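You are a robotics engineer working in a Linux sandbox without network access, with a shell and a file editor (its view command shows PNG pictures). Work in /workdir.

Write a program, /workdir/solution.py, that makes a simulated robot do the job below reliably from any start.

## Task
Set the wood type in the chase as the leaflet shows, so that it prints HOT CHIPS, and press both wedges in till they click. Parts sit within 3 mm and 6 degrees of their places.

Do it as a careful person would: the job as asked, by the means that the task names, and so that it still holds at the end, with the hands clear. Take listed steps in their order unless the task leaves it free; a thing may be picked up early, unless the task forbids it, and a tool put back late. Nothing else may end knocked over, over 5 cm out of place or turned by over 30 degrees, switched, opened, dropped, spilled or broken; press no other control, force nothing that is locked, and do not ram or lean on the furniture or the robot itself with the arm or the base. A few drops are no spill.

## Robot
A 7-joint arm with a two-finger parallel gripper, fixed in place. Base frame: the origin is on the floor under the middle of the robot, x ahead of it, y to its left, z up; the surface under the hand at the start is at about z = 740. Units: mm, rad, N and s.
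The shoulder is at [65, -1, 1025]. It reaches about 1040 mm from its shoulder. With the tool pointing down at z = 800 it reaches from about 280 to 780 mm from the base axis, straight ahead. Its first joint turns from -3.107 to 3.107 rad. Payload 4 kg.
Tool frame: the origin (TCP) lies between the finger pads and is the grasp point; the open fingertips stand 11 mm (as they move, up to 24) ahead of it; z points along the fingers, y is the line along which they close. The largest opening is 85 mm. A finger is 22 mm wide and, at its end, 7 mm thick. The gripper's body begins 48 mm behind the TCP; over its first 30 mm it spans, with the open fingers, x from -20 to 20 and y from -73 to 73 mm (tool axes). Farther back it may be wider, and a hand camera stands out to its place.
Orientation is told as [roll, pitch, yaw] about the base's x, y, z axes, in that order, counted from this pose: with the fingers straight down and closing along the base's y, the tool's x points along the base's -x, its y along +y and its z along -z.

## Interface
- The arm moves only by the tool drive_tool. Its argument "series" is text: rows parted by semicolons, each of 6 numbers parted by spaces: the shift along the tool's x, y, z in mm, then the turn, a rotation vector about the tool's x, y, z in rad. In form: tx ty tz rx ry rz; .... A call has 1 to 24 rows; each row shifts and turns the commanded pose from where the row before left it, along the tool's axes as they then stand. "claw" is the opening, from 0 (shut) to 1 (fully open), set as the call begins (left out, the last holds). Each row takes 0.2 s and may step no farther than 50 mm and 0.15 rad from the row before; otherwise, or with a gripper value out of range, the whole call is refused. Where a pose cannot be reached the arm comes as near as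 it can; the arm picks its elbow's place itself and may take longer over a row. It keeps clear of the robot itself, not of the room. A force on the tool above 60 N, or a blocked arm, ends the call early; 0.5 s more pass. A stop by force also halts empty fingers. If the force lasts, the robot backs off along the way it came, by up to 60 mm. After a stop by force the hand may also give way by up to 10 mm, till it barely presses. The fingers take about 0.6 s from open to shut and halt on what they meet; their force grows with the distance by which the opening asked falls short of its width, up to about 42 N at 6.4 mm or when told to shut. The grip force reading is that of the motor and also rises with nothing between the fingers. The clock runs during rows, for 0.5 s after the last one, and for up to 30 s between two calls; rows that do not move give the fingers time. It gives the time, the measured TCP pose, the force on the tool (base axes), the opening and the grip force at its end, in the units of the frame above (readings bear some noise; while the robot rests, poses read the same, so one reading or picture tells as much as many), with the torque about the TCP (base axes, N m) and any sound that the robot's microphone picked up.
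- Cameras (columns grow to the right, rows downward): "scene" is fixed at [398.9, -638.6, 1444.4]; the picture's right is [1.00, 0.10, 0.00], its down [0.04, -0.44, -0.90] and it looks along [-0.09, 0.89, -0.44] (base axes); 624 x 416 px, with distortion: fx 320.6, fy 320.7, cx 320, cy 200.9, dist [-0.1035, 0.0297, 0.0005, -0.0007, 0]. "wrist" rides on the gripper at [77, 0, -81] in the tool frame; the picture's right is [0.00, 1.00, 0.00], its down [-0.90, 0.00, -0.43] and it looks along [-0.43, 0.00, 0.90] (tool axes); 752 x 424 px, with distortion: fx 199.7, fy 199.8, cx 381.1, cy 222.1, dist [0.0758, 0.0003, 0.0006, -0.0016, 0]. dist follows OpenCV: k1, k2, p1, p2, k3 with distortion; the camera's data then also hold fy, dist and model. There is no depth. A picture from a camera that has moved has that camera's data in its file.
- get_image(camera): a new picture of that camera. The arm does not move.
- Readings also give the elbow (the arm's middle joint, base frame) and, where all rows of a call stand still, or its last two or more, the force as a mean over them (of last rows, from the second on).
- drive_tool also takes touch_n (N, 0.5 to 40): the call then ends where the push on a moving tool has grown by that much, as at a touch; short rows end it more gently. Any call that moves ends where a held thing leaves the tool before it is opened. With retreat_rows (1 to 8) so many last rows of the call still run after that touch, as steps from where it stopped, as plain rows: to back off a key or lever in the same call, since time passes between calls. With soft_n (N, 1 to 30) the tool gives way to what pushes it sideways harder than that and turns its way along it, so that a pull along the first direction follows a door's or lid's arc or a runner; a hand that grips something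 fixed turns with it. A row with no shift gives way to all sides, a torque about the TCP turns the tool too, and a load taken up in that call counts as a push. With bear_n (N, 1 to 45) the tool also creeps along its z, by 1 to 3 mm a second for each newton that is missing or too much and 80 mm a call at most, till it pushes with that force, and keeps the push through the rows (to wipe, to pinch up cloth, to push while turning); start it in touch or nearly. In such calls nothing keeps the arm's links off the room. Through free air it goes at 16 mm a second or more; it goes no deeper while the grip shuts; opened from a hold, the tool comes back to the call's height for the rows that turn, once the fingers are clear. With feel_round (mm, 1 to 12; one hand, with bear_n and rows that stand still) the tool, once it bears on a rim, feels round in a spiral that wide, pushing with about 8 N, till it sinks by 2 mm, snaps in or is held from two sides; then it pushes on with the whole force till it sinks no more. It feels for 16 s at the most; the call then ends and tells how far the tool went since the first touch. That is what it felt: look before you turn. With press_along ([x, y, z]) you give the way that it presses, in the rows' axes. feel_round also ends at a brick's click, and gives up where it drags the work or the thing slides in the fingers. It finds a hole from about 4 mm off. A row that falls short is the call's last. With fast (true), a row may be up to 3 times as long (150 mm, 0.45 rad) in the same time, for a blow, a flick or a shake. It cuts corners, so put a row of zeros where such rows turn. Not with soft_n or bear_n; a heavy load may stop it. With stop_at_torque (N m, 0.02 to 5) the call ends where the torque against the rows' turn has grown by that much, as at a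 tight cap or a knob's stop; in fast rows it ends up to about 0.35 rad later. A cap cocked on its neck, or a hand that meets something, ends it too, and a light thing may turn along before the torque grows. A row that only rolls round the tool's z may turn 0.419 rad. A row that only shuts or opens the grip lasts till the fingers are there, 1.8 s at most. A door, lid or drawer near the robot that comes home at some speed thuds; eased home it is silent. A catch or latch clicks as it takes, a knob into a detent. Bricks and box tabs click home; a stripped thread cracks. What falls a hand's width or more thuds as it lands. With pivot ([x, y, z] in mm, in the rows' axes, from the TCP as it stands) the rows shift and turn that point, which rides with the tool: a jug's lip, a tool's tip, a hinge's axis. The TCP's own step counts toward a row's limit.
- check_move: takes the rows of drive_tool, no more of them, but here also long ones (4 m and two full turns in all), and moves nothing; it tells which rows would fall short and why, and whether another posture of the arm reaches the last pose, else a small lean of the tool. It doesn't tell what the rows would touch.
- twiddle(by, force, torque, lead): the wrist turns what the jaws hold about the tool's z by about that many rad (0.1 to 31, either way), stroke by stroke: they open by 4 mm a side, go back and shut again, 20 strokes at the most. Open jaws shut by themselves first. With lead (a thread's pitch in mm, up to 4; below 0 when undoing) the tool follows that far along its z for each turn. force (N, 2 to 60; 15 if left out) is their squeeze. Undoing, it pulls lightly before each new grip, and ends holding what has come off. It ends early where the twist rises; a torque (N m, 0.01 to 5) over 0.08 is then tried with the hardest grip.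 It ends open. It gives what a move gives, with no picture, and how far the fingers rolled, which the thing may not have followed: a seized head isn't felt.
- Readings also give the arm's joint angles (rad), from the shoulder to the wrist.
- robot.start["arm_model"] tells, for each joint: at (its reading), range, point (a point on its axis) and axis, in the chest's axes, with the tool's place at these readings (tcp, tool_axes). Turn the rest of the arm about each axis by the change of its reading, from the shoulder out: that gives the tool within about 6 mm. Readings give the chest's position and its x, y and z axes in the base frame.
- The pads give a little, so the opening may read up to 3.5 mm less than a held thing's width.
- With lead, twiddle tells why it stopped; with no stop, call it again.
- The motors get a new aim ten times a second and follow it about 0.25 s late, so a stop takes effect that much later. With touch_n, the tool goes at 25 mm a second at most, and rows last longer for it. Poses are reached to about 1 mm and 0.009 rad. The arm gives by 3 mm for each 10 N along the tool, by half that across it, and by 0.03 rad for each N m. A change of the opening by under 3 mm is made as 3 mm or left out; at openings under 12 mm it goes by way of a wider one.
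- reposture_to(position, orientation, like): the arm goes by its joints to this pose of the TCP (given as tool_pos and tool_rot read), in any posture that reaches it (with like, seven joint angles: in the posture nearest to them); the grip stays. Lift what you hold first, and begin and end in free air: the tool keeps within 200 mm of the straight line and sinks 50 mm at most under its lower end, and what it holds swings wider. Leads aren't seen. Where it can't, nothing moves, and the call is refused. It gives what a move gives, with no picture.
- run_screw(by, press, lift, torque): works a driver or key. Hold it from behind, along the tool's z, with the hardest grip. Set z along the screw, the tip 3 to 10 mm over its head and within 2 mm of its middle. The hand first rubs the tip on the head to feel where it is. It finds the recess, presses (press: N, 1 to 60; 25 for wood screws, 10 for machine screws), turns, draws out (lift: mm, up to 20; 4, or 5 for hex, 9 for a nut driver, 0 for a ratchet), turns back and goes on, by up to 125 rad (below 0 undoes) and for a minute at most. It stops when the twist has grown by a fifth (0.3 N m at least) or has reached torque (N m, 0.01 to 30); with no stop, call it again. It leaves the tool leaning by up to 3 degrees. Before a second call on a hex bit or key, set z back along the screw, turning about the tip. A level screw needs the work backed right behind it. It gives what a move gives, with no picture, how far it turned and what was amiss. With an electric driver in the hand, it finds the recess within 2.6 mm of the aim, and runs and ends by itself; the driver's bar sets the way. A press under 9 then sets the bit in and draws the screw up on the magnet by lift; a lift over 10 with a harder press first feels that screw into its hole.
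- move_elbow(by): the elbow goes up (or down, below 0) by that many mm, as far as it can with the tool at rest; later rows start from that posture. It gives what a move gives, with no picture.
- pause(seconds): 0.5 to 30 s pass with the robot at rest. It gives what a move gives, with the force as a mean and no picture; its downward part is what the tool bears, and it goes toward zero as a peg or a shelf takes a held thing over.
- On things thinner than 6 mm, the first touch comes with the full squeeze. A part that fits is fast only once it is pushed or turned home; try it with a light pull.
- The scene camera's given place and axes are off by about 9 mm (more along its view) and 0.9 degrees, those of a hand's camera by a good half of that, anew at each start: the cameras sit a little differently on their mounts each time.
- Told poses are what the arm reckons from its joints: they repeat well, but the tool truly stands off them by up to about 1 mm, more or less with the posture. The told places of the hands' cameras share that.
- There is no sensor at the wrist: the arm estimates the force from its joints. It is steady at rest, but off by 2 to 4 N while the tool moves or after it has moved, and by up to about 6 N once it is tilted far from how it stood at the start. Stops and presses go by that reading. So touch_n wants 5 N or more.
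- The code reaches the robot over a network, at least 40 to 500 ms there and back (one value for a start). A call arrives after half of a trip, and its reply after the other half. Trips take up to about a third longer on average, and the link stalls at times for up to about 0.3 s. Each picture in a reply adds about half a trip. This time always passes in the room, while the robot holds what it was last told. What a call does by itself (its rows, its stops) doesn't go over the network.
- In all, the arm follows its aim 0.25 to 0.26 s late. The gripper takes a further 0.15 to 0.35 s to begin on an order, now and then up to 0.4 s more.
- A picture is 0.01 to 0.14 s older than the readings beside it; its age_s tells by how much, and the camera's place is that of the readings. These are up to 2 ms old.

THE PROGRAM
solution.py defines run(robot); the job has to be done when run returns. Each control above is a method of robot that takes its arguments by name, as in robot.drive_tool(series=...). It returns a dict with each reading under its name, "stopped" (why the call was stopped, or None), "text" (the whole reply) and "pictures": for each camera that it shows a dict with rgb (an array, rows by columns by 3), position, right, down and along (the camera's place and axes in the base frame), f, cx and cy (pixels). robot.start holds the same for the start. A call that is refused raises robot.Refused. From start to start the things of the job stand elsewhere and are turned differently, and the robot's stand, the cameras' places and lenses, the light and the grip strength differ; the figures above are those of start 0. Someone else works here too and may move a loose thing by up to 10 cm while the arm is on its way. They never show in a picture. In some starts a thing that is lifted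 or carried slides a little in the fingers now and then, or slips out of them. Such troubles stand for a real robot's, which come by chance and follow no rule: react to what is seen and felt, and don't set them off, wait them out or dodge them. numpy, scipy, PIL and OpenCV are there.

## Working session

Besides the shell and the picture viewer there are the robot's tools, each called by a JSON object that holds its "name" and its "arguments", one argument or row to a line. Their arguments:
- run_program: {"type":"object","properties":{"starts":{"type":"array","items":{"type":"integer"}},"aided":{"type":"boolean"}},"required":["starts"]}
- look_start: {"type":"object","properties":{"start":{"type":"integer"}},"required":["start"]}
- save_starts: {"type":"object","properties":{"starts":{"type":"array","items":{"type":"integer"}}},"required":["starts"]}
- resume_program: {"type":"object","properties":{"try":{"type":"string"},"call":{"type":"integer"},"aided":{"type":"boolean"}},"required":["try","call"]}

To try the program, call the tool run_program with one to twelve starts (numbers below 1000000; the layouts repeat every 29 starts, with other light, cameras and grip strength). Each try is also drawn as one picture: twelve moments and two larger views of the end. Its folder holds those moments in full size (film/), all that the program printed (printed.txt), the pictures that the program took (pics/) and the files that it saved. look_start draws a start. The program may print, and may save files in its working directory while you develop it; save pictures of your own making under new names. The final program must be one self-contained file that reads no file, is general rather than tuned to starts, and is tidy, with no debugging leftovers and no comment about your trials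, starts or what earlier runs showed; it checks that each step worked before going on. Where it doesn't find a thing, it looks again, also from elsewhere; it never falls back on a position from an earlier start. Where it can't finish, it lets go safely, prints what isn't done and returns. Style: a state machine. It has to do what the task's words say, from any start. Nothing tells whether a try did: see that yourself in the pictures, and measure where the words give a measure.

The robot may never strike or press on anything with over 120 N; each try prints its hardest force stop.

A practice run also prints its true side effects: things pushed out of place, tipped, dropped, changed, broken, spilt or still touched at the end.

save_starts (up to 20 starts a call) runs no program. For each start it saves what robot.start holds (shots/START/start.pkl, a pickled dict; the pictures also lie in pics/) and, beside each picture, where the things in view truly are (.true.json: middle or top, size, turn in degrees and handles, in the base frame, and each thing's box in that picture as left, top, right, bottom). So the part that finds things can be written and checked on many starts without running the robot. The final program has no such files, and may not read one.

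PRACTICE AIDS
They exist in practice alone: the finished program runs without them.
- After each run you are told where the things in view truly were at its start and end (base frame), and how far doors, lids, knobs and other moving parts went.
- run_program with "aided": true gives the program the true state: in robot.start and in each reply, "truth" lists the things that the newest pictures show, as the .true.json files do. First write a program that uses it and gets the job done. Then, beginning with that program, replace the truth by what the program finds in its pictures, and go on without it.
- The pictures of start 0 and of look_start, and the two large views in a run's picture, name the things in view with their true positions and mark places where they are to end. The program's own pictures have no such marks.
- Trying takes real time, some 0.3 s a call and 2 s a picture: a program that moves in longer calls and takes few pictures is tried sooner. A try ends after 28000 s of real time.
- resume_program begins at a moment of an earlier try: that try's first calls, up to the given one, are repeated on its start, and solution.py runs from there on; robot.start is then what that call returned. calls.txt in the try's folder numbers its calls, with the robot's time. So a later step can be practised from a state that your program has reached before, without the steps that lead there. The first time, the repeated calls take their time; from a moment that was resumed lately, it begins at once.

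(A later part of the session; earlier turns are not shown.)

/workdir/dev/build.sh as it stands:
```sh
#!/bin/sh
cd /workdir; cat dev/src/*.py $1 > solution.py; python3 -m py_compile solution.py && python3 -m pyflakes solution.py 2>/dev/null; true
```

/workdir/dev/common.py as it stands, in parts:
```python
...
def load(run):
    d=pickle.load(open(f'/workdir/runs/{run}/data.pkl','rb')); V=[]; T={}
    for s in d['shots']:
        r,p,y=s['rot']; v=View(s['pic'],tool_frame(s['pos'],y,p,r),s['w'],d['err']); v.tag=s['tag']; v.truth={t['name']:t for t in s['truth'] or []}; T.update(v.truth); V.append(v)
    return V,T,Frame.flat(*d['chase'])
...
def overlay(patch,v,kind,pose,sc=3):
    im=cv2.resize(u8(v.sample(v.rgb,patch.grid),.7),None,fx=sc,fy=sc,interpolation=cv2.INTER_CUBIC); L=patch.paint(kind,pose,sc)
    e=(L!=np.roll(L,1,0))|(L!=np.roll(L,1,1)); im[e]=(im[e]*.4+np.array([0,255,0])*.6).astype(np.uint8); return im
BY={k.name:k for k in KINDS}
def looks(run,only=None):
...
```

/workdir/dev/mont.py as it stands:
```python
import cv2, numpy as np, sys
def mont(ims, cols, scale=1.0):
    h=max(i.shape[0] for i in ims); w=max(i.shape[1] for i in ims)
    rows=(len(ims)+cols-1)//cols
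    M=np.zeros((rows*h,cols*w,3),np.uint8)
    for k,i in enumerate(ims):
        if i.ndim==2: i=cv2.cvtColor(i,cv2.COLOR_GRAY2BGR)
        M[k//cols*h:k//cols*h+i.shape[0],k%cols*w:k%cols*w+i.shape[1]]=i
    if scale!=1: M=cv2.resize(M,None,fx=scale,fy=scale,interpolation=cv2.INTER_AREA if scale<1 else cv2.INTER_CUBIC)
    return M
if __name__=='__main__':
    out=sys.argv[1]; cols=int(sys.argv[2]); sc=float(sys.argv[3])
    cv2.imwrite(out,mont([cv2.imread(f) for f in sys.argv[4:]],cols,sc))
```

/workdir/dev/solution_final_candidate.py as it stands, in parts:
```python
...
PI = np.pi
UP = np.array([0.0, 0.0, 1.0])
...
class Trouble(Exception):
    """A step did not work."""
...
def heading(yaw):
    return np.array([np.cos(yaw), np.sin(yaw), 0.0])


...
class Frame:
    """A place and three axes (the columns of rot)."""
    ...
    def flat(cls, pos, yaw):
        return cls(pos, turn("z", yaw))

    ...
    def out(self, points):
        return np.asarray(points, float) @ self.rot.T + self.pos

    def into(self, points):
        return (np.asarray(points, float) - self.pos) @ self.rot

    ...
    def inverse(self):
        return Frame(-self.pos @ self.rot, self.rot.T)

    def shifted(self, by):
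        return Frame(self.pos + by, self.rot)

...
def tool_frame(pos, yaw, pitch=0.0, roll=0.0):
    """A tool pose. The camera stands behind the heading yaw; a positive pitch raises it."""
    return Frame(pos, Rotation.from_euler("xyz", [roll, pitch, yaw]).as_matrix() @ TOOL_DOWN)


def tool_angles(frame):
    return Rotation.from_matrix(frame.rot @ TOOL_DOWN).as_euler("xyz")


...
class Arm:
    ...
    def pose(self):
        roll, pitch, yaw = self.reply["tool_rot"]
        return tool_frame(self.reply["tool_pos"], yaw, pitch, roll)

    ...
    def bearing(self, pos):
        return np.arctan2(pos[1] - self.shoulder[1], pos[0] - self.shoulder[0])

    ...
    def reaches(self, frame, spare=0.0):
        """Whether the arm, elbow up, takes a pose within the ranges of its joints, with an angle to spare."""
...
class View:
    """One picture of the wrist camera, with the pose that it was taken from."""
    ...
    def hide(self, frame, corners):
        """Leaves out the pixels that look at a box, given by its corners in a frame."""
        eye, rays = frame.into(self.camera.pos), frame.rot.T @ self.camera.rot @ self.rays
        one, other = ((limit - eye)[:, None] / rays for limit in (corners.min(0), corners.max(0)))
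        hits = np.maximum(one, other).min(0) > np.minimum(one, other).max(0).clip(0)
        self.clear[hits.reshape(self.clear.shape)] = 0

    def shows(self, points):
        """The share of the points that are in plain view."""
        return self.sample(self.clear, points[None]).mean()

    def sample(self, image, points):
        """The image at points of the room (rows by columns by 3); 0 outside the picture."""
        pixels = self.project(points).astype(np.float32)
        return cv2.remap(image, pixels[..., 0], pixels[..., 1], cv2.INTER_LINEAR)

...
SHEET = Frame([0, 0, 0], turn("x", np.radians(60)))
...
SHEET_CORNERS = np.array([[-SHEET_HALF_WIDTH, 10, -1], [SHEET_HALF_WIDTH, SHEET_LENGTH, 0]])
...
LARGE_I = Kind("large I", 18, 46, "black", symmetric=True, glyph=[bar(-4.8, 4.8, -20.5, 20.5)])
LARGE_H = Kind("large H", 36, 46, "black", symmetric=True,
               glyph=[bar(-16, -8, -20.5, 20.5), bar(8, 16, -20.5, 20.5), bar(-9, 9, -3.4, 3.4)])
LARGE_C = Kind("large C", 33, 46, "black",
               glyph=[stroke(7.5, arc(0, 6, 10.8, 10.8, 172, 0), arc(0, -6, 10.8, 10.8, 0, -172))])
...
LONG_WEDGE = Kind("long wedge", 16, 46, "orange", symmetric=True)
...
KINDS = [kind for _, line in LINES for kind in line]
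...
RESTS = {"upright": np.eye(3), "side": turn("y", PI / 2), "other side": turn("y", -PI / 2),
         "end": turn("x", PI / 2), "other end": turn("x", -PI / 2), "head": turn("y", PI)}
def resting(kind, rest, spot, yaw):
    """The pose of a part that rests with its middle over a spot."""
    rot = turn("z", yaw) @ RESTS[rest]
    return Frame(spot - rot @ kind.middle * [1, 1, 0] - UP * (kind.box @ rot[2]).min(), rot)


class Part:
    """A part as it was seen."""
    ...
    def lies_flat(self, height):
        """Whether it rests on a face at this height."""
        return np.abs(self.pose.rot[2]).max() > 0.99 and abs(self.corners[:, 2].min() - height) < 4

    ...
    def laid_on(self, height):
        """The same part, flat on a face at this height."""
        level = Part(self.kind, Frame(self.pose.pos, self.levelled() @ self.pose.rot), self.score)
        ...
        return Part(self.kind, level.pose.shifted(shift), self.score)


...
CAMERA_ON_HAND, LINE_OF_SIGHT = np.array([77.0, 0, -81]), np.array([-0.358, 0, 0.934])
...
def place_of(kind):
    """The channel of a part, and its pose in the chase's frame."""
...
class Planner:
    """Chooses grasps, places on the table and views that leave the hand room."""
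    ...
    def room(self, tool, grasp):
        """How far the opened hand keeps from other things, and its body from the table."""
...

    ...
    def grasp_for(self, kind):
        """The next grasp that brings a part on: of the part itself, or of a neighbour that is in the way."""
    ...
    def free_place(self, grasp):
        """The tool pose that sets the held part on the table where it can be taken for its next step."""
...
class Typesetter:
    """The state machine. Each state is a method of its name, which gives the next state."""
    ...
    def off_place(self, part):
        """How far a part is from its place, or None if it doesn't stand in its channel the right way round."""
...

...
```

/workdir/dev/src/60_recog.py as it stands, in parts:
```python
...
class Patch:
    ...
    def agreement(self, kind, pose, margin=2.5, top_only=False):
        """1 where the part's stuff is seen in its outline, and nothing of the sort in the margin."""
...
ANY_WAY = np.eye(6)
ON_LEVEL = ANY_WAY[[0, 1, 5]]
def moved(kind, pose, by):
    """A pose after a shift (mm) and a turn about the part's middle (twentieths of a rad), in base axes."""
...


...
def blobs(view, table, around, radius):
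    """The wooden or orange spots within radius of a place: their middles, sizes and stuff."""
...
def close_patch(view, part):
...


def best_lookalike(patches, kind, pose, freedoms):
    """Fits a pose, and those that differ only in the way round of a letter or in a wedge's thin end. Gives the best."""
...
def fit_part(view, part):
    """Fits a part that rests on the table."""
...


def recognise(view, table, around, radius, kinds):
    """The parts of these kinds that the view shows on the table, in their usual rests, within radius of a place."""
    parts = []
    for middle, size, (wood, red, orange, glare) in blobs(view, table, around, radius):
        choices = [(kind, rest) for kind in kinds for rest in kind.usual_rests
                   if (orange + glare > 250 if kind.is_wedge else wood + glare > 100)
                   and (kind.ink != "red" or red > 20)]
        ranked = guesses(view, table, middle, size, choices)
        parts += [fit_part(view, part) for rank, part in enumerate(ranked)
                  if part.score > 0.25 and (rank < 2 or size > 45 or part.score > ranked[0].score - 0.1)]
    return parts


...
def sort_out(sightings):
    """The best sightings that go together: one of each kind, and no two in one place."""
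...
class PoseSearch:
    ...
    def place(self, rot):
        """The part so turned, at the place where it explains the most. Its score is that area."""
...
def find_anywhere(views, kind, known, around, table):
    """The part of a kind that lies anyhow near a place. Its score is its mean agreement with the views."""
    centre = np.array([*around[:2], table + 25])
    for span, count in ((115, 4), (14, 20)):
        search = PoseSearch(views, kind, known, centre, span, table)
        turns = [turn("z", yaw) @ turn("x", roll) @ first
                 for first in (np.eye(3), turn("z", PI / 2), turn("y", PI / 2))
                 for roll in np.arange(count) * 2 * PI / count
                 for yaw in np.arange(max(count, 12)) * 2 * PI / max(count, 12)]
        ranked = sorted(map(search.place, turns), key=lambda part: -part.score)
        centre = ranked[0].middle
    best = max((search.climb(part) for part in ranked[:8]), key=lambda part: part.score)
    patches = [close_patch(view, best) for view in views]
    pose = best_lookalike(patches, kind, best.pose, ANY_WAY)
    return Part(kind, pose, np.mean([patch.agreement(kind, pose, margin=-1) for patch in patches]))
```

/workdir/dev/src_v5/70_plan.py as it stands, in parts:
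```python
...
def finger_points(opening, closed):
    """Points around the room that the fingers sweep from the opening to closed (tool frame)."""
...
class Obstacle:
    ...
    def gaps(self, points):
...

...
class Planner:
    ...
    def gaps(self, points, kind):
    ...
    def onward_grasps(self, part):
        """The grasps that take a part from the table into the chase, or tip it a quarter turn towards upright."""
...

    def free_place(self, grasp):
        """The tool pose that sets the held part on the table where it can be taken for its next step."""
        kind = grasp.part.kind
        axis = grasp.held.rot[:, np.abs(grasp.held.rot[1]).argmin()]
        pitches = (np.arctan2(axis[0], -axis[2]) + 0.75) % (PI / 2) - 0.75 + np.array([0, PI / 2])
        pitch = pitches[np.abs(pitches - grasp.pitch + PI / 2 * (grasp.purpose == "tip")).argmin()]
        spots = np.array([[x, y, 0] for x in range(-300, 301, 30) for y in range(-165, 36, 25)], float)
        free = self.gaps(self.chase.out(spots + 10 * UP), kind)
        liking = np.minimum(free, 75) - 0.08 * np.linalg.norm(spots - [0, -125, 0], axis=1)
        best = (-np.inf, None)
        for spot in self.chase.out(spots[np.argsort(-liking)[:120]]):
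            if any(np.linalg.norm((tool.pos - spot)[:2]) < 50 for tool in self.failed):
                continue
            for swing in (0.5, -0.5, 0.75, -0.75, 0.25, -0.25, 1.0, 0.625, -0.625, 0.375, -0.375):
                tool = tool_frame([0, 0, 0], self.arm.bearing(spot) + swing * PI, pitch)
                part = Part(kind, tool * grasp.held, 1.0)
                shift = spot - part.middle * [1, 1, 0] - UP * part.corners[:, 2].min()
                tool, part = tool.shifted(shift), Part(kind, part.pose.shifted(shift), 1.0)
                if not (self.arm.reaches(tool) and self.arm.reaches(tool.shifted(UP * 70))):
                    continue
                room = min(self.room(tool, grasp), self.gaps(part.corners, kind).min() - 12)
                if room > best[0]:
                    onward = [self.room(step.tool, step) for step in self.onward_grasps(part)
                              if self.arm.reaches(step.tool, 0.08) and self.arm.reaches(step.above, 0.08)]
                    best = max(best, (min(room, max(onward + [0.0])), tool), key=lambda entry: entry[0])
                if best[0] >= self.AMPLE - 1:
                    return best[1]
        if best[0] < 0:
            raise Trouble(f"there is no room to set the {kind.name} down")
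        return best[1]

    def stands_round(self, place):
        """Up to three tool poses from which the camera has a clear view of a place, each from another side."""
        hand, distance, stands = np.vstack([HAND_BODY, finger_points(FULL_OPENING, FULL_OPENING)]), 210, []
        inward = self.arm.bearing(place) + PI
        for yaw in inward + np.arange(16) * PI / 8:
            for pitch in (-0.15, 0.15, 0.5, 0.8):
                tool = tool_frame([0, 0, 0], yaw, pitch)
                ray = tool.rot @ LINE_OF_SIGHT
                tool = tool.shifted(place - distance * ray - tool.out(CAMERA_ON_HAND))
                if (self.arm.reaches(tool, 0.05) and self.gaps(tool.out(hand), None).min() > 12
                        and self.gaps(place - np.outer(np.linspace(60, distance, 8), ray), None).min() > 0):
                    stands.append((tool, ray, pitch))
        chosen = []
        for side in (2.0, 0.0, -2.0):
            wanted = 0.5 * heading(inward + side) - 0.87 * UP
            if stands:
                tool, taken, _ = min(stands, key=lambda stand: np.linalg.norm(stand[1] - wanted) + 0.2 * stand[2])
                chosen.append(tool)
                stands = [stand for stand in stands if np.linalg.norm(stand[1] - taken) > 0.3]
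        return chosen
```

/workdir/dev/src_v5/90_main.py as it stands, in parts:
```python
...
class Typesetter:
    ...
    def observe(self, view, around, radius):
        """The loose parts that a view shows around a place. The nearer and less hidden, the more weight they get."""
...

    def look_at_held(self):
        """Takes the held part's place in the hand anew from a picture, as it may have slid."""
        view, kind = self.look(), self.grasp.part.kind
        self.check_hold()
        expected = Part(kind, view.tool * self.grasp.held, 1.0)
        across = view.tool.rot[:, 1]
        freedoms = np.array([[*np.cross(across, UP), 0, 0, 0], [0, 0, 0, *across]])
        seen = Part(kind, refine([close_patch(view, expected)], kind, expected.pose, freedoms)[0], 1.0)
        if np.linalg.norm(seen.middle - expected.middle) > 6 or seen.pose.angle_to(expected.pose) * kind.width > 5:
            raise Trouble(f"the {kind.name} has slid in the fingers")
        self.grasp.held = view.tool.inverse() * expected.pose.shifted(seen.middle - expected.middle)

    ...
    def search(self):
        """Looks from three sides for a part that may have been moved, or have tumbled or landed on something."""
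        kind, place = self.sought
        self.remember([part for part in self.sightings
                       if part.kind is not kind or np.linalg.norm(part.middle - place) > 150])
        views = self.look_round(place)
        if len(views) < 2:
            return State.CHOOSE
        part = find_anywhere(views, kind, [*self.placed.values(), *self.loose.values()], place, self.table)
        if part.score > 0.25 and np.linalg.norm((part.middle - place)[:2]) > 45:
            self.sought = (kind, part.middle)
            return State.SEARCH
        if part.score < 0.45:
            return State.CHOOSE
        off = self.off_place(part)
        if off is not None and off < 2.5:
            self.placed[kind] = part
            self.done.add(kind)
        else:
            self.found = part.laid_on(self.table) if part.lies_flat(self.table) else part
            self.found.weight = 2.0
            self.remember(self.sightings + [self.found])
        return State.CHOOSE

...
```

```bash
cd /workdir/dev; ls ../runs | grep -E "start" | awk -Fstart '{ if ($2%29==12) print $0}'; cat > t40.py <<'E'
from common import *
class FA(Arm):
    def __init__(s,sh): s.shoulder=sh; s.aim=tool_frame([0,0,0],-PI/4)
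d=sorted(x for x in glob.glob('../runs/02*') if int(x.split('start')[-1])%29==12 and glob.glob(x+'/looks.jsonl'))[-1]; print(d)
J=[json.loads(l) for l in open(d+'/looks.jsonl')]; j=next(j for j in J if j['leaflet']); c=Frame.flat(*j['chase']); L=Frame.flat(*j['leaflet'])
st=pickle.load(open(f'../shots/12/start.pkl','rb')); sh=np.array(st['arm_model']['point'][1])+st['chest position']; print(sh,c.pos)
arm=FA(sh); z=c.pos[2]
def P(k,x,y,yaw,rest='upright'): return Part(k,resting(k,rest,np.array([x,y,z]),np.radians(yaw)),1)
rng=np.random.default_rng(0)
for it in range(14):
    dx,dy=rng.normal(0,3,2)*(it>0)
    loose={p.kind:p for p in [P(LARGE_I,709+dx,362+dy,154),P(LARGE_H,383,807,116),P(LARGE_C,622,344,-121),P(LONG_WEDGE,140,536,96,'side')]}
    placed={q:Part(q,c*place_of(q)[1],1) for q in KINDS[:7]}
    arm.aim=tool_frame([0,0,0],rng.uniform(-PI,PI))
    Pl=Planner(arm,c,L,loose,placed,[]); g=Pl.grasp_for(LARGE_I)
    del loose[g.part.kind]
    try: tool=Planner(arm,c,L,loose,placed,[]).free_place(g); r='ok'
    except Trouble as e: r=e
    print(g.purpose,g.part.kind.name,g.pitch,np.degrees(tool_angles(g.tool)).round(),round(g.width),round(g.merit,1),round(Pl.room(g.tool,g),1),r)
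E
python3 t40.py; grep -h "plan large I" ../runs/0{1,2}*start{12,1027,3028,4014,5029}/log.txt 2>/dev/null
```

```text
010_start12
017_start1027
020_start2013
021_start2013
024_start5029
025_start6015
../runs/024_start5029
[  60.2   -5.4 1024.5] [432.31719254 486.88059517 738.9       ]
shift large I 0.15 [   0.    9. -116.] 18 19.8 8.0 ok
shift large I -0.15 [ 0. -9. 64.] 18 19.8 8.0 ok
shift large I -0.3 [  0. -17. -26.] 46 19.8 8.0 ok
shift large I 0.15 [   0.    9. -116.] 18 19.8 8.0 ok
shift large I -0.15 [ 0. -9. 64.] 18 19.8 8.0 ok
shift large I -0.15 [ 0. -9. 64.] 18 19.8 8.0 ok
shift large I 0.3 [ -0.  17. 154.] 46 19.8 8.0 ok
shift large I -0.3 [  0. -17.  64.] 18 19.8 8.0 ok
shift large I 0.3 [ -0.  17. 154.] 46 19.8 8.0 ok
shift large I -0.15 [ 0. -9. 64.] 18 19.8 8.0 ok
shift large I 0.15 [   0.    9. -116.] 18 19.8 8.0 ok
shift large I -0.3 [  0. -17. -26.] 46 19.8 8.0 ok
shift large I 0.15 [   0.    9. -116.] 18 19.8 8.0 ok
shift large I -0.3 [  0. -17. -26.] 46 19.8 8.0 ok
 plan large I upright shift pitch 0.3 score 0.83 [285.6 106.2  11.4] room 8.0
 plan large I upright insert pitch 0.0 score 0.92 [  -1.9 -140.7   11.4] room 8.0
 plan large I upright shift pitch 0.3r0.00m20 score 0.83 [285.5 106.7  11.4] room 8.0
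 plan large I upright insert pitch 0.0 score 0.92 [  -2.4 -139.7   11.4] room 8.0
 plan large I upright shift pitch 0.15r0.00m20 score 0.89 [285.8 106.3  11.4] room 8.0
 plan large I upright insert pitch 0.0 score 0.94 [   1.7 -140.8   11.4] room 8.0
```

```bash
cd /workdir; dev/build.sh dev/hook_log.py; wc -l solution.py
```

```text
1730 solution.py
```

{"name": "run_program", "arguments": {
  "starts": [6015],
  "aided": false
}}

```text
start 6015: the program ran to its end; ended at 731 s after 417 calls; force stops 0; side effects: none; picture: runs/026_start6015/film.png
truly, at the start (base frame, mm): chip picture block middle [271.0, 413.0, 752.0], turned 79.0 degrees; small letter t block middle [422.0, 379.0, 752.0], turned 21.0 degrees; small letter o block middle [245.0, 613.0, 752.0], turned -176.0 degrees; small letter h block middle [461.0, 284.0, 752.0], turned -174.0 degrees; large letter s block middle [345.0, 344.0, 752.0], turned -141.0 degrees; large letter p block middle [372.0, 631.0, 752.0], turned 129.0 degrees; large letter i block middle [709.0, 362.0, 752.0], turned 154.0 degrees; large letter h block middle [383.0, 807.0, 752.0], turned 116.0 degrees; large letter c block middle [622.0, 344.0, 752.0], turned -121.0 degrees; short wedge middle [510.0, 538.0, 748.0], turned 105.0 degrees; long wedge middle [140.0, 536.0, 748.0], turned -84.0 degrees
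truly, at the end (base frame, mm): chip picture block middle [420.0, 543.0, 760.0], turned -45.0 degrees; small letter t block middle [454.0, 510.0, 760.0], turned -45.0 degrees; small letter o block middle [471.0, 492.0, 760.0], turned 135.0 degrees; small letter h block middle [490.0, 473.0, 760.0], turned 135.0 degrees; large letter s block middle [368.0, 521.0, 760.0], turned 135.0 degrees; large letter p block middle [389.0, 500.0, 760.0], turned -45.0 degrees; large letter i block middle [407.0, 482.0, 760.0], turned -45.0 degrees; large letter h block middle [426.0, 463.0, 760.0], turned 135.0 degrees; large letter c block middle [451.0, 438.0, 760.0], turned -45.0 degrees; short wedge middle [506.0, 457.0, 765.0], turned -45.0 degrees; long wedge middle [469.0, 421.0, 765.0], turned -45.0 degrees; title type leaflet middle [606.0, 655.0, 873.0], turned -47.0 degrees; proof card middle [779.0, 433.0, 741.0], turned -52.0 degrees; tube lid middle [81.0, 704.0, 748.0], turned -45.0 degrees; tube lid middle [143.0, 766.0, 748.0], turned -45.0 degrees
SET_DOWN: the arm was stopped on its way (stopped in row 15: the held thing left the tool; the commanded pose is now the measured one)
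The type is set and both wedges have clicked.
```

```bash
cd /workdir; dev/build.sh; cd dev; grep -n -E "large I|suspects|chase" ../runs/026_start6015/log.txt | cut -c1-200 | head -30; ls ../runs/025_start6015/pics | grep wrist.png | tr '\n' ' '; cat > t41.py <<'E'
from common import *
V,T=looks('026_start6015',lambda s:s['state']=='survey'); v0=V[0]
J=[json.loads(l) for l in open('../runs/026_start6015/looks.jsonl')]; j=J[-1]; c=Frame.flat(*j['chase']); L=Frame.flat(*j['leaflet'])
mount=v0.tool.inverse()*v0.told
def mk(n,w=85):
    f=f'../runs/025_start6015/pics/{n:03d}_wrist'; pic=json.load(open(f+'.json')); pic['rgb']=cv2.imread(f+'.png')[...,::-1]
    told=Frame(pic['position'],Rotation.from_matrix(np.array([pic['right'],pic['down'],pic['along']]).T).as_matrix())
    v=View(pic,told*mount.inverse(),w,np.array(j['err']),v0.white); v.hide(L*SHEET,SHEET_CORNERS); return v
class FA(Arm):
    def __init__(s,sh): s.shoulder=sh; s.aim=tool_frame([0,0,0],-PI/4)
arm=FA(np.array([60.2,-5.4,1024.5])); z=c.pos[2]
def P(k,x,y,yaw,rest='upright'): return Part(k,resting(k,rest,np.array([x,y,z]),np.radians(yaw)),1)
if __name__=='__main__':
  views=[mk(n) for n in (307,310,314)]
  loose={p.kind:p for p in [P(LARGE_H,383,807,116),P(LARGE_C,622,344,-121),P(LONG_WEDGE,140,536,96,'side')]}
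  placed={q:Part(q,c*place_of(q)[1],1) for q in KINDS[:7]}
  for around in ([709,362,752],[700,350,752],[720,370,752]):
    p=find_anywhere(views,LARGE_I,[*loose.values(),*placed.values()],np.array(around,float),z)
    print(p.rest,p.middle.round(1),'tilt',np.degrees(np.arccos(p.pose.rot[2,2])).round(1),'yaw',np.degrees(p.pose.yaw).round(),'low',(p.corners[:,2].min()-z).round(1),round(p.score,2),p.lies_flat(z))
  ims=[overlay(close_patch(v,p),v,LARGE_I,p.pose) for v in views]; ims=[cv2.resize(i,(400,400)) for i in ims]; cv2.imwrite('m1.png',np.hstack(ims))
E
python3 t41.py
```

```text
35: chase [431.74 490.12 740.2 ] -44.9 [ 1.08  3.46 -2.41 -0.44  0.92 -0.58]
54: leaflet [  2. 142.   0.] -46.6 0.88 suspects [[291.0, 87.0]]
302:LOCATE large I
303:SEARCH large I
310: found large I upright [286,106,11] tilt 3 yaw 19 sc 0.82  ->CHOOSE
312:CHOOSE large I
313:LOCATE large I
317: plan large I upright shift pitch -0.15r0.00m20 score 0.89 [286.  106.1  11.4] room 8.0
319:PICK large I
323:SET_DOWN large I
332:LOCATE large I
336: plan large I upright insert pitch 0.0 score 0.92 [   1.  -138.9   11.4] room 8.0
337:PICK large I
341:INSERT large I
353:CHECK large I
356:CHOOSE large I
000_wrist.png 006_wrist.png 011_wrist.png 015_wrist.png 018_wrist.png 022_wrist.png 025_wrist.png 030_wrist.png 034_wrist.png 037_wrist.png 041_wrist.png 044_wrist.png 048_wrist.png 058_wrist.png 061_wrist.png 065_wrist.png 068_wrist.png 072_wrist.png 075_wrist.png 079_wrist.png 082_wrist.png 086_wrist.png 096_wrist.png 105_wrist.png 109_wrist.png 119_wrist.png 128_wrist.png 131_wrist.png 140_wrist.png 149_wrist.png 152_wrist.png 161_wrist.png 170_wrist.png 173_wrist.png 178_wrist.png 196_wrist.png 213_wrist.png 221_wrist.png 227_wrist.png 234_wrist.png 243_wrist.png 252_wrist.png 256_wrist.png 261_wrist.png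 268_wrist.png 285_wrist.png 294_wrist.png 302_wrist.png 307_wrist.png 310_wrist.png 314_wrist.png upright [709.3 363.  756.4] tilt 5.3 yaw 154.0 low 3.7 0.73 True
upright [709.4 362.9 752.2] tilt 1.8 yaw 154.0 low 0.2 0.83 True
upright [709.3 363.  752.2] tilt 1.6 yaw 154.0 low 0.3 0.84 True
```

```bash
cd /workdir/dev; cat > t42.py <<'E'
from t41 import *
views=[mk(n) for n in (307,310,314)]
# the search's aim point: where the lines of sight of the three stands meet
A=np.zeros((3,3));b=np.zeros(3)
for v in views:
    r=v.tool.rot@LINE_OF_SIGHT; o=v.tool.out(CAMERA_ON_HAND); M=np.eye(3)-np.outer(r,r); A+=M; b+=M@o
aim=np.linalg.solve(A,b); print('aim',aim.round(1))
rng=np.random.default_rng(0)
for it in range(10):
    loose={p.kind:p for p in [P(LARGE_H,383,807,116),P(LARGE_C,622,344,-121),P(LONG_WEDGE,140,536,96,'side')]}
    placed={q:Part(q,c*place_of(q)[1],1) for q in KINDS[:7]}
    p=find_anywhere(views,LARGE_I,[*loose.values(),*placed.values()],aim+rng.normal(0,1.5,3)*(it>0),z)
    print(p.rest,p.middle.round(1),'tilt',np.degrees(np.arccos(p.pose.rot[2,2])).round(1),'yaw',np.degrees(p.pose.yaw).round(),'low',(p.corners[:,2].min()-z).round(1),round(p.score,2),p.lies_flat(z),end=' | ')
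    loose[LARGE_I]=p.laid_on(z) if p.lies_flat(z) else p; arm.aim=views[-1].tool
    Pl=Planner(arm,c,L,loose,placed,[]); g=Pl.grasp_for(LARGE_I); del loose[g.part.kind]
    try: tool=Planner(arm,c,L,loose,placed,[]).free_place(g); r='ok'
    except Trouble as e: r=e
    print(g.purpose,g.pitch,round(g.width),r,flush=True)
E
python3 t42.py; cat bench_search.py
```

```text
aim [709.3 365.2 759.8]
upright [709.4 362.9 752. ] tilt 2.1 yaw 154.0 low -0.2 0.84 True | shift 0.3 18 ok
other side [814.4 275.3 818.4] tilt 67.4 yaw -30.0 low 60.0 0.0 False | shift 0.45 23 there is no room to set the large I down
upright [709.4 363.1 752.1] tilt 1.8 yaw 154.0 low 0.1 0.84 True | shift 0.3 18 ok
upright [709.3 362.9 752.4] tilt 1.3 yaw 154.0 low 0.4 0.84 True | shift 0.3 18 ok
upright [709.3 363.  752. ] tilt 1.2 yaw 154.0 low 0.2 0.83 True | shift 0.3 18 ok
upright [709.5 362.7 758.2] tilt 5.8 yaw 155.0 low 4.5 0.69 False | shift 0.3 18 ok
upright [712.3 357.  770.3] tilt 5.3 yaw 155.0 low 17.5 0.39 False | shift 0.15 18 ok
upright [709.3 363.  752.3] tilt 1.3 yaw 154.0 low 0.4 0.84 True | shift 0.3 18 ok
upright [709.3 363.  752.2] tilt 1.4 yaw 154.0 low 0.3 0.83 True | shift 0.3 18 ok
upright [709.4 363.  752. ] tilt 2.4 yaw 154.0 low -0.1 0.84 True | shift 0.3 18 ok
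from common import *
import multiprocessing as mp
cv2.setNumThreads(1)
def groups(run):
    V,T=looks(run,lambda s:s['state']=='search' and s.get('sought')); G=[]
    for v in V:
        if G and G[-1][-1].s['sought']==v.s['sought'] and v.n-G[-1][-1].n<5 and len(G[-1])<3: G[-1].append(v)
        else: G.append([v])
    return G
def work(run):
    out=[]; seen=set()
    for W in groups(run):
        c=W[0].chase; k=BY[W[0].s['sought'][0]]; place=np.array(W[0].s['sought'][1])
        t=next((v.truth[k] for v in W if k in v.truth),None)
        if not t or len(W)<2: continue
        tc=c.into(t['centre']); key=(k.name,tuple((tc/8).round()),t['tilt'])
        if key in seen or (tc[1]<-120 and 'all' not in sys.argv): continue
        seen.add(key)
        if np.linalg.norm((t['centre']-place)[:2])>110: continue
        for v in W: v.hide(v.leaflet.out(SHEET_POINTS))
        known=[Part(BY[n],Frame(p,r),sc) for n,p,r,sc in W[0].s['known']]
        p=find_anywhere(W,k,known,place,c) if find_anywhere.__code__.co_varnames[4]=='chase' else find_anywhere(W,k,known,place,c.pos[2])
        tilt=np.degrees(np.arccos(p.pose.rot[2,2].clip(-1,1))); e=np.linalg.norm(p.middle-t['centre'])
        out.append((run,W[0].n,k.name,tc.round().astype(int).tolist(),t['tilt'],round(e,1),round(tilt-t['tilt']),round(float(p.score),2)))
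    return out
if __name__=='__main__':
    runs=[d.split('/')[-1] for a in sys.argv[1].split(',') for d in sorted(glob.glob(f'../runs/{a}*'))]
    R=[r for o in mp.Pool(2).map(work,runs,1) for r in o]
    for r in R:
        if r[5]>3.5 or abs(r[6])>6 or r[7]<.7: print(*r)
    print(len(R),'median err',np.median([r[5] for r in R]),'tilt',np.median([abs(r[6]) for r in R]),'score',np.percentile([r[7] for r in R],[10,50]))
```

```bash
cd /workdir/dev; cat > t43.py <<'E'
from t41 import *
ims=[]
for n in (58,61,65,68,72,75,79,82,307,310,314):
    v=mk(n); tp=P(LARGE_I,709,362,154)
    if v.shows(tp.pose.out(tp.kind.core))<0.3: continue
    B=blobs(v,z,tp.middle,50); R=recognise(v,z,tp.middle,50,KINDS); R.sort(key=lambda p:-p.score)
    f=fit_part(v,tp)
    print(n,c.into(v.tool.pos).round(),'d',round(np.linalg.norm(v.camera.pos-tp.middle)),[(round(b[1]),b[2].round().tolist()) for b in B],[(p.kind.name,round(p.score,2)) for p in R[:3]],'from truth',round(f.score,2))
    pa=close_patch(v,tp); ims.append(np.vstack([cv2.resize(u8(v.sample(v.rgb,pa.grid)),(200,200)),cv2.resize(u8(pa.stuff[...,:3]+pa.stuff[...,3:]),(200,200))]))
cv2.imwrite('m1.png',np.hstack(ims))
E
python3 t43.py
```

```text
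72 [271.  18. 189.] d 295 [(31, [723.0, 0.0, 0.0, 0.0])] [('large P', np.float32(0.53)), ('large I', np.float32(0.46)), ('large C', np.float32(0.44))] from truth 0.68
75 [ 91.  19. 189.] d 354 [(35, [1103.0, 0.0, 0.0, 0.0])] [('large I', np.float32(0.83)), ('large S', np.float32(0.59)), ('large C', np.float32(0.58))] from truth 0.83
79 [-88.  21. 189.] d 477 [(40, [1451.0, 0.0, 0.0, 0.0])] [('large I', np.float32(0.95)), ('large P', np.float32(0.74))] from truth 0.94
307 [201.  97.  99.] d 223 [(33, [869.0, 0.0, 0.0, 0.0])] [('large I', np.float32(0.82)), ('large P', np.float32(0.44))] from truth 0.81
310 [280.  88. 134.] d 223 [(31, [560.0, 0.0, 0.0, 0.0])] [('large I', np.float32(0.87)), ('large P', np.float32(0.51))] from truth 0.88
314 [351.  57.  99.] d 220 [(32, [742.0, 0.0, 0.0, 0.0])] [('large I', np.float32(0.85)), ('large P', np.float32(0.21))] from truth 0.85
```

View /workdir/dev/m1.png

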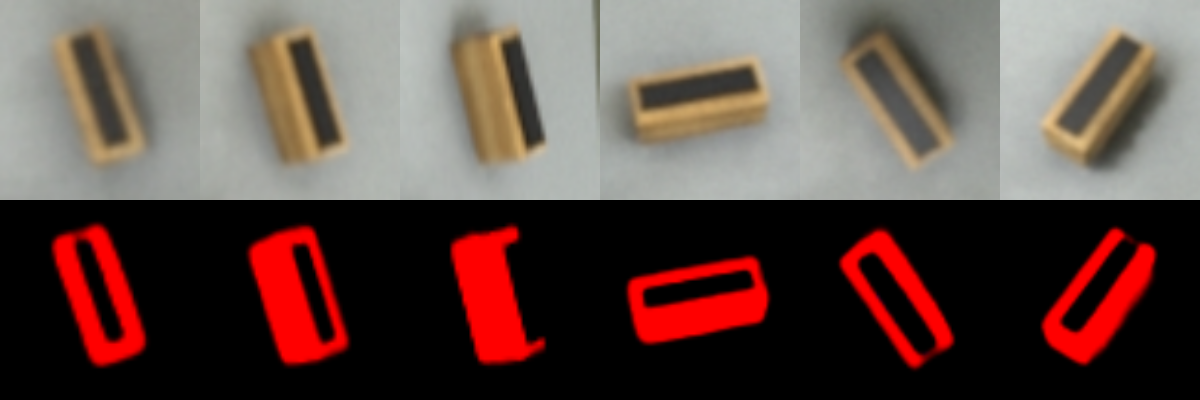

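```bash
cd /workdir/dev; cp -r src src_v6; python3 - <<'E'
def sub(f,a,b):
    s=open(f).read(); assert s.count(a)==1,(f,a,s.count(a)); open(f,'w').write(s.replace(a,b))
sub('src/60_recog.py','''def recognise(view''','''def fit_views(views, part, freedoms):
    """Fits a part to several views at once. Its score is its mean agreement with them."""
    kind, patches = part.kind, [close_patch(view, part) for view in views]
    pose = best_lookalike(patches, kind, part.pose, freedoms)
    return Part(kind, pose, np.mean([patch.agreement(kind, pose, margin=-1) for patch in patches]))


def recognise(view''')
sub('src/60_recog.py','''    patches = [close_patch(view, best) for view in views]
    pose = best_lookalike(patches, kind, best.pose, ANY_WAY)
    return Part(kind, pose, np.mean([patch.agreement(kind, pose, margin=-1) for patch in patches]))
''','''    return fit_views(views, best, ANY_WAY)
''')
sub('src/60_recog.py','''near a place. Its score is its mean agreement with the views."""''','''near a place."""''')
sub('src/90_main.py','''        part = find_anywhere(views, kind, [*self.placed.values(), *self.loose.values()], place, self.table)
''','''        part = self.best_reading(views, kind, place)
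''')
sub('src/90_main.py','''    def look_at_held(self):''','''    def best_reading(self, views, kind, place):
        """The part that the views show near a place: in any pose, or plainly on the table if that fits better."""
        readings = [find_anywhere(views, kind, [*self.placed.values(), *self.loose.values()], place, self.table)]
        plain = sort_out([part for view in views for part in self.observe(view, place, 115)])
        if kind in plain:
            readings.append(fit_views(views, plain[kind], ON_LEVEL))
        return max(readings, key=lambda part: part.score)

    def look_at_held(self):''')
s=open('src/70_plan.py').read()
a=s.index('    def free_place'); b=s.index('    def stands_round')
s=s[:a]+'''    def free_place(self, grasp):
        """The tool pose that sets the held part on the table where it can be taken for its next step."""
        axis = grasp.held.rot[:, np.abs(grasp.held.rot[1]).argmin()]
        pitches = (np.arctan2(axis[0], -axis[2]) + 0.75) % (PI / 2) - 0.75 + np.array([0, PI / 2])
        for pitch in sorted(pitches, key=lambda pitch: abs(pitch - grasp.pitch + PI / 2 * (grasp.purpose == "tip"))):
            room, tool = self.best_place(grasp, pitch)
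            if room >= 0:
                return tool
        raise Trouble(f"there is no room to set the {grasp.part.kind.name} down")

    def best_place(self, grasp, pitch):
        """The most room that the hand finds on the table at a pitch, and its pose there."""
        kind = grasp.part.kind
        fingers = finger_points(round(grasp.opening), round(grasp.width))
        spots = np.array([[x, y, 0] for x in range(-300, 301, 30) for y in range(-165, 36, 25)], float)
        free = self.gaps(self.chase.out(spots + 10 * UP), kind)
        liking = np.minimum(free, 75) - 0.08 * np.linalg.norm(spots - [0, -125, 0], axis=1)
        best = (-np.inf, None)
        for spot in self.chase.out(spots[np.argsort(-liking)[:120]]):
            if any(np.linalg.norm((tool.pos - spot)[:2]) < 50 for tool in self.failed):
                continue
            for swing in (0.5, -0.5, 0.75, -0.75, 0.25, -0.25, 1.0, 0.625, -0.625, 0.375, -0.375):
                tool = tool_frame([0, 0, 0], self.arm.bearing(spot) + swing * PI, pitch)
                part = Part(kind, tool * grasp.held, 1.0)
                lowest = min(part.corners[:, 2].min(), tool.out(fingers)[:, 2].min() - 1.1)
                shift = spot - part.middle * [1, 1, 0] - UP * lowest
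                tool, part = tool.shifted(shift), Part(kind, part.pose.shifted(shift), 1.0)
                if not (self.arm.reaches(tool) and self.arm.reaches(tool.shifted(UP * 70))):
                    continue
                room = min(self.room(tool, grasp), self.gaps(part.corners, kind).min() - 12)
                if room > best[0]:
                    onward = [self.room(step.tool, step) for step in self.onward_grasps(part)
                              if self.arm.reaches(step.tool, 0.08) and self.arm.reaches(step.above, 0.08)]
                    best = max(best, (min(room, max(onward + [0.0])), tool), key=lambda entry: entry[0])
                if best[0] >= self.AMPLE - 1:
                    return best
        return best

'''+s[b:]
open('src/70_plan.py','w').write(s)
E
cat > t44.py <<'E'
# set-down planning for parts believed tilted / raised, old against new
from t41 import *
import types
ns={}
for f in sorted(glob.glob('/workdir/dev/src_v6/*.py')): exec(compile(open(f).read(),f,'exec'),ns)
old=ns['Planner'].free_place
rng=np.random.default_rng(1); res=[]
for it in range(120):
    k=LARGE_I if it<40 else KINDS[rng.integers(11)]; rest='upright' if it<40 else list(RESTS)[rng.integers(6)]
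    xy=(709,362) if it<40 else c.out([*rng.uniform([-250,-200],[250,-100]),0])[:2]
    p=P(k,*xy,154 if it<40 else rng.uniform(0,360),rest); tilt=rng.uniform(.05,.2 if it<40 else .7)
    p=Part(k,moved(k,p.pose,np.r_[0,0,0,20*tilt*heading(rng.uniform(0,7))]),.7); p=Part(k,p.pose.shifted(UP*(z+rng.uniform(4.1,9)*(it<40)-p.corners[:,2].min())),.7)
    loose={k:p}; placed={q:Part(q,c*place_of(q)[1],1) for q in KINDS[:KINDS.index(k)]}; arm.aim=tool_frame([0,0,0],rng.uniform(-PI,PI))
    g=Planner(arm,c,L,loose,placed,[]).grasp_for(k)
    if not g: res.append(('nograsp',)); continue
    Pl=Planner(arm,c,L,{},placed,[]); r=[]
    for f in (old,Planner.free_place):
        try: t=f(Pl,g); r.append(round(float(Part(k,t*g.held,1).corners[:,2].min()-z),1))
        except Exception as e: r.append(None); assert 'no room' in str(e),e
    res.append((it<40,*r))
    if None in r or r[1]>1.5: print(it,k.name,rest,round(tilt,2),g.purpose,g.pitch,r,flush=True)
print('old none',sum(r[1:2]==(None,) for r in res),'new none',sum(r[2:3]==(None,) for r in res),'nograsp',sum(len(r)==1 for r in res))
E
time python3 t44.py | tail -40
```

```text
5 large I upright 0.16 shift 0.3 [None, 0.5]
16 large I upright 0.18 shift -0.3 [None, 0.6]
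20 large I upright 0.15 shift 0.3 [None, 0.2]
22 large I upright 0.11 shift 0.3 [None, 0.3]
26 large I upright 0.17 shift 0.3 [None, 0.7]
27 large I upright 0.2 shift 0.3 [None, 0.4]
31 large I upright 0.12 shift 0.3 [None, 0.5]
32 large I upright 0.09 shift -0.3 [None, 0.2]
37 large I upright 0.13 shift -0.3 [None, 0.2]
41 long wedge side 0.47 shift 0 [None, 6.1]
44 short wedge other side 0.29 shift 0 [None, 4.1]
68 short wedge side 0.21 shift 0 [None, 3.2]
78 short wedge side 0.51 shift 0 [None, 6.2]
85 short wedge other side 0.4 shift 0 [None, 5.9]
87 small H head 0.66 shift 0.15 [None, 0.2]
95 short wedge side 0.2 shift 0 [None, 3.2]
116 long wedge upright 0.64 shift -0.3 [None, 2.7]
old none 17 new none 0 nograsp 0
real	1m0.970s
user	1m0.988s
sys	0m0.168s
```

```bash
cd /workdir/runs; for d in */; do if [ -f $d/looks.jsonl ]; then n=$(grep '"state": "search"' $d/looks.jsonl | grep -v '"truth": null' | grep -c '"sought": \["'); [ $n -gt 0 ] && echo -n "$d:$n "; fi; done; nproc
```

```text
011_start1/:3 011_start4/:90 012_start2/:24 012_start5/:18 012_start7/:33 012_start8/:84 013_start13/:9 013_start15/:15 013_start16/:63 013_start9/:48 014_start17/:5 014_start18/:3 014_start19/:3 015_start17/:9 015_start22/:3 015_start26/:12 016_start17/:3 016_start3/:21 2
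```

```bash
cd /workdir/dev; python3 - <<'E'
def sub(f,a,b):
    s=open(f).read(); assert s.count(a)==1,(f,a,s.count(a)); open(f,'w').write(s.replace(a,b))
sub('src/70_plan.py','Part(kind, part.pose.shifted(shift), 1.0)\n','Part(kind, part.pose.shifted(shift), 1.0).laid_on(self.table)\n')
E
cat > bench_search2.py <<'E'
from common import *
import multiprocessing as mp
cv2.setNumThreads(1)
def groups(run):
    V,T=looks(run,lambda s:s['state']=='search' and s.get('sought')); G=[]
    for v in V:
        if G and G[-1][-1].s['sought']==v.s['sought'] and v.n-G[-1][-1].n<5 and len(G[-1])<3: G[-1].append(v)
        else: G.append([v])
    return G
_fa=find_anywhere; last={}
def find_anywhere(*a): last['p']=_fa(*a); return last['p']
def work(run):
    out=[]; seen=set()
    for W in groups(run):
        c=W[0].chase; k=BY[W[0].s['sought'][0]]; place=np.array(W[0].s['sought'][1])
        t=next((v.truth[k] for v in W if k in v.truth),None)
        if not t or len(W)<2: continue
        tc=c.into(t['centre']); key=(k.name,tuple((tc/8).round()),t['tilt'])
        if key in seen: continue
        seen.add(key)
        if np.linalg.norm((t['centre']-place)[:2])>110: continue
        for v in W: v.hide(v.leaflet*SHEET,SHEET_CORNERS)
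        known=[Part(BY[n],Frame(p,r),sc) for n,p,r,sc in W[0].s['known'] if BY[n] is not k]
        j=Typesetter.__new__(Typesetter); j.chase=c; j.leaflet=W[0].leaflet
        j.placed={p.kind:p for p in known if j.off_place(p) is not None}; j.loose={p.kind:p for p in known if p.kind not in j.placed}
        t0=time.time(); p=j.best_reading(W,k,place); r=[]
        for q in (last['p'],p):
            tilt=np.degrees(np.arccos(q.pose.rot[2,2].clip(-1,1))); e=np.linalg.norm(q.middle-t['centre'])
            r.append((round(float(e),1),round(tilt-t['tilt']),round(float(q.score),2)))
        out.append((run,W[0].n,k.name,tc.round().astype(int).tolist(),t['tilt'],*r,round(time.time()-t0)))
    return out
if __name__=='__main__':
    runs=[d.split('/')[-1] for a in sys.argv[1].split(',') for d in sorted(glob.glob(f'../runs/{a}*'))]
    R=[r for o in mp.Pool(2).map(work,runs,1) for r in o]
    for r in R:
        if r[5]!=r[6] or r[6][0]>3.5 or abs(r[6][1])>6: print(*r)
    print(len(R),'time',np.median([r[-1] for r in R]))
E
timeout 570 python3 bench_search2.py 013_start13,013_start15,013_start9,015_start17,015_start22,015_start26,016_start17,016_start3
```

```text
multiprocessing.pool.RemoteTraceback: 
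"""
Traceback (most recent call last):
  File "/workdir/dev/bench_search2.py", line 27, in work
    for q in (last['p'],p):
              ~~~~^^^^^
KeyError: 'p'
"""

The above exception was the direct cause of the following exception:

Traceback (most recent call last):
  File "/workdir/dev/bench_search2.py", line 34, in <module>
    R=[r for o in mp.Pool(2).map(work,runs,1) for r in o]
                  ~~~~~~~~~~~~~~^^^^^^^^^^^^^
KeyError: 'p'
```

```bash
cd /workdir/dev; sed -i 's/^def work(run):/import common; common.find_anywhere=find_anywhere\ndef work(run):/' bench_search2.py; OMP_NUM_THREADS=1 OPENBLAS_NUM_THREADS=1 python3 bench_search2.py 011_start,012_start,013_start,014_start,015_start,016_start > b_s2.txt 2>&1; cat b_s2.txt
```

```text
Still running in the background as job /tmp/bash_jobs.1000/af0241c2b58a (pid 8787).
```

```bash
cd /workdir/dev; cat b_s2.txt
```

```text
011_start1 290 large C [139, 15, 13] 0 (1.8, 2, 0.92) (1.4, 0, 0.93) 12
011_start4 306 small T [-1, -165, 12] 0 (1.1, 1, 0.91) (1.2, 0, 0.91) 16
011_start4 400 small O [-1, -165, 12] 0 (1.2, 0, 0.89) (1.3, 0, 0.89) 16
011_start4 573 large P [30, -140, 12] 0 (0.9, 0, 0.93) (0.8, 0, 0.93) 21
012_start2 174 short wedge [60, -139, 7] 90 (1.6, 1, 1.0) (1.7, 0, 1.0) 14
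012_start5 123 short wedge [-44, -211, 8] 90 (1.6, 2, 1.0) (1.6, 0, 1.0) 12
012_start7 121 small T [89, -165, 12] 0 (1.8, 1, 0.9) (1.7, 0, 0.9) 22
012_start8 401 large I [-21, 40, 40] 90 (2.3, 10, 0.98) (2.3, 10, 0.98) 18
012_start8 421 large I [-30, -164, 9] 90 (2.2, -7, 0.98) (2.2, -7, 0.98) 20
012_start8 446 large I [-30, -166, 12] 0 (1.7, 2, 0.87) (1.5, 0, 0.88) 20
012_start8 480 large H [-194, 82, 12] 0 (17.4, 45, 0.0) (17.4, 45, 0.0) 18
013_start15 78 picture block [-181, -166, 12] 0 (1.4, 0, 0.9) (1.1, 0, 0.9) 36
013_start15 286 large S [-91, -140, 12] 0 (1.4, 1, 0.92) (1.2, 0, 0.93) 19
013_start16 254 short wedge [-48, -171, 8] 90 (1.7, 1, 0.99) (1.7, 0, 0.99) 23
013_start16 339 large S [-90, -141, 12] 0 (2.1, 1, 0.98) (2.1, 0, 0.98) 17
013_start16 481 large H [1, -141, 12] 0 (1.8, 1, 0.94) (1.6, 0, 0.94) 13
013_start16 540 large H [75, -202, 12] 0 (2.5, 0, 0.95) (2.3, 0, 0.96) 13
013_start16 645 long wedge [1, -140, 17] 0 (2.3, 0, 1.0) (2.1, 0, 1.0) 12
013_start16 669 long wedge [116, -83, 8] 90 (1.9, 1, 0.98) (1.9, 0, 0.98) 13
013_start9 78 picture block [119, -164, 12] 0 (2.0, 0, 0.89) (1.9, 0, 0.89) 21
013_start9 207 large S [242, -161, 12] 0 (1.8, 0, 0.93) (1.5, 0, 0.94) 20
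013_start9 286 large P [1, -140, 12] 0 (2.1, 2, 0.91) (1.9, 0, 0.91) 14
014_start17 140 short wedge [-294, 198, 7] 90 (1.3, 3, 1.0) (1.3, 0, 1.0) 9
014_start18 51 picture block [109, -188, 11] 0 (1.7, 1, 0.91) (1.8, 0, 0.91) 17
015_start17 74 small O [-219, 84, 11] 0 (1.0, 1, 0.81) (0.8, 0, 0.82) 15
015_start17 136 small H [-28, -139, 11] 0 (1.1, 1, 0.83) (1.2, 0, 0.83) 15
015_start26 306 large C [0, -140, 11] 0 (1.0, 1, 0.91) (1.0, 0, 0.92) 16
016_start3 124 small H [-149, -141, 10] 0 (1.8, 1, 0.86) (2.2, 0, 0.86) 23
016_start3 250 large S [-62, -140, 10] 0 (1.6, 1, 0.94) (2.0, 0, 0.94) 13
016_start3 281 large P [-182, -141, 10] 0 (1.6, 0, 0.91) (2.0, 0, 0.92) 13
016_start3 395 long wedge [-29, -142, 6] 90 (1.5, 0, 1.0) (2.1, 0, 1.0) 11
110 time 16.0
```

```bash
cd /workdir/dev; python3 - <<'E'
s=open('t42.py').read()
s=s.replace("p=find_anywhere(views,LARGE_I,[*loose.values(),*placed.values()],aim+rng.normal(0,1.5,3)*(it>0),z)","views=[mk(n) for n in (307,310,314)]; jb=Typesetter.__new__(Typesetter); jb.chase=c; jb.leaflet=L; jb.loose=loose; jb.placed=placed; p=jb.best_reading(views,LARGE_I,aim+rng.normal(0,1.5,3)*(it>0))")
open('t45.py','w').write(s)
E
python3 t45.py; OMP_NUM_THREADS=1 timeout 400 python3 mc.py 12
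```

```text
aim [709.3 365.2 759.8]
upright [709.2 363.2 751.6] tilt 0.0 yaw 154.0 low 0.0 0.85 True | shift 0.3 18 ok
upright [709.2 363.1 751.6] tilt 0.0 yaw 154.0 low 0.0 0.85 True | shift 0.3 18 ok
upright [709.2 363.1 751.6] tilt 0.0 yaw 154.0 low 0.0 0.84 True | shift 0.3 18 ok
upright [709.2 363.1 751.6] tilt 0.0 yaw 154.0 low 0.0 0.85 True | shift 0.3 18 ok
upright [709.1 363.1 751.6] tilt 0.0 yaw 154.0 low 0.0 0.85 True | shift 0.3 18 ok
upright [709.2 363.2 751.6] tilt 0.0 yaw 154.0 low 0.0 0.85 True | shift 0.3 18 ok
upright [709.1 363.  751.6] tilt 0.0 yaw 154.0 low 0.0 0.84 True | shift 0.3 18 ok
upright [709.2 363.2 751.6] tilt 0.0 yaw 154.0 low 0.0 0.85 True | shift 0.3 18 ok
upright [709.1 363.  751.6] tilt 0.0 yaw 154.0 low 0.0 0.85 True | shift 0.3 18 ok
upright [709.1 363.  751.6] tilt 0.0 yaw 154.0 low 0.0 0.85 True | shift 0.3 18 ok
348 none 1 <-1 2 <1.5 2 maxtime 1.4 rolled 0 shallow 1
-99 12 large H [-256, 268] 965 -118 [] 1.1
-2.3 12 large H [-268, 250] 952 -100 [('s', 1.05, 0.0, 17.8), ('i', 0.0, 0.0, 12.2)] 1.4
1.6 17 small O [-260, 140] 784 5 [('s', 0.45, 0.0, 19.8), ('i', 0.0, 0.0, 12.2)] 0.1
1.9 0 short wedge [31, -146] 458 284 [('t', 0.85, 0.0, 19.8), ('i', 0.0, -0.0, 13.9)] 0.0
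1.9 0 short wedge [42, -174] 429 311 [('t', 0.85, 0.0, 19.8), ('i', 0.0, -0.0, 13.9)] 0.0
1.9 27 short wedge [-214, 129] 806 51 [('t', 0.85, 0.0, 19.8), ('i', 0.0, -0.0, 13.9)] 0.0
2.2 19 picture block [61, 90] 652 52 [('i', 0.0, 0.0, 12.2)] 0.0
2.3 6 large S [107, -168] 391 325 [('i', 0.0, 0.0, 12.2)] 0.0
2.5 25 picture block [-110, -105] 547 270 [('i', 0.0, 0.0, 12.2)] 0.0
3.0 24 large P [-223, 47] 675 82 [('s', 0, 0.0, 19.8), ('i', 0.0, 0.0, 12.2)] 0.2
3.0 28 large C [199, 57] 669 65 [('i', 0.0, 0.0, 12.2)] 0.0
3.3 14 small O [-268, 136] 774 1 [('s', 0.3, 0.0, 19.8), ('i', 0.0, -0.0, 12.2)] 0.1
4.1 8 picture block [-104, -151] 567 292 [('i', 0.0, 0.0, 12.2)] 0.0
4.3 14 small T [78, -172] 379 333 [('i', 0.0, 0.0, 12.2)] 0.0
```

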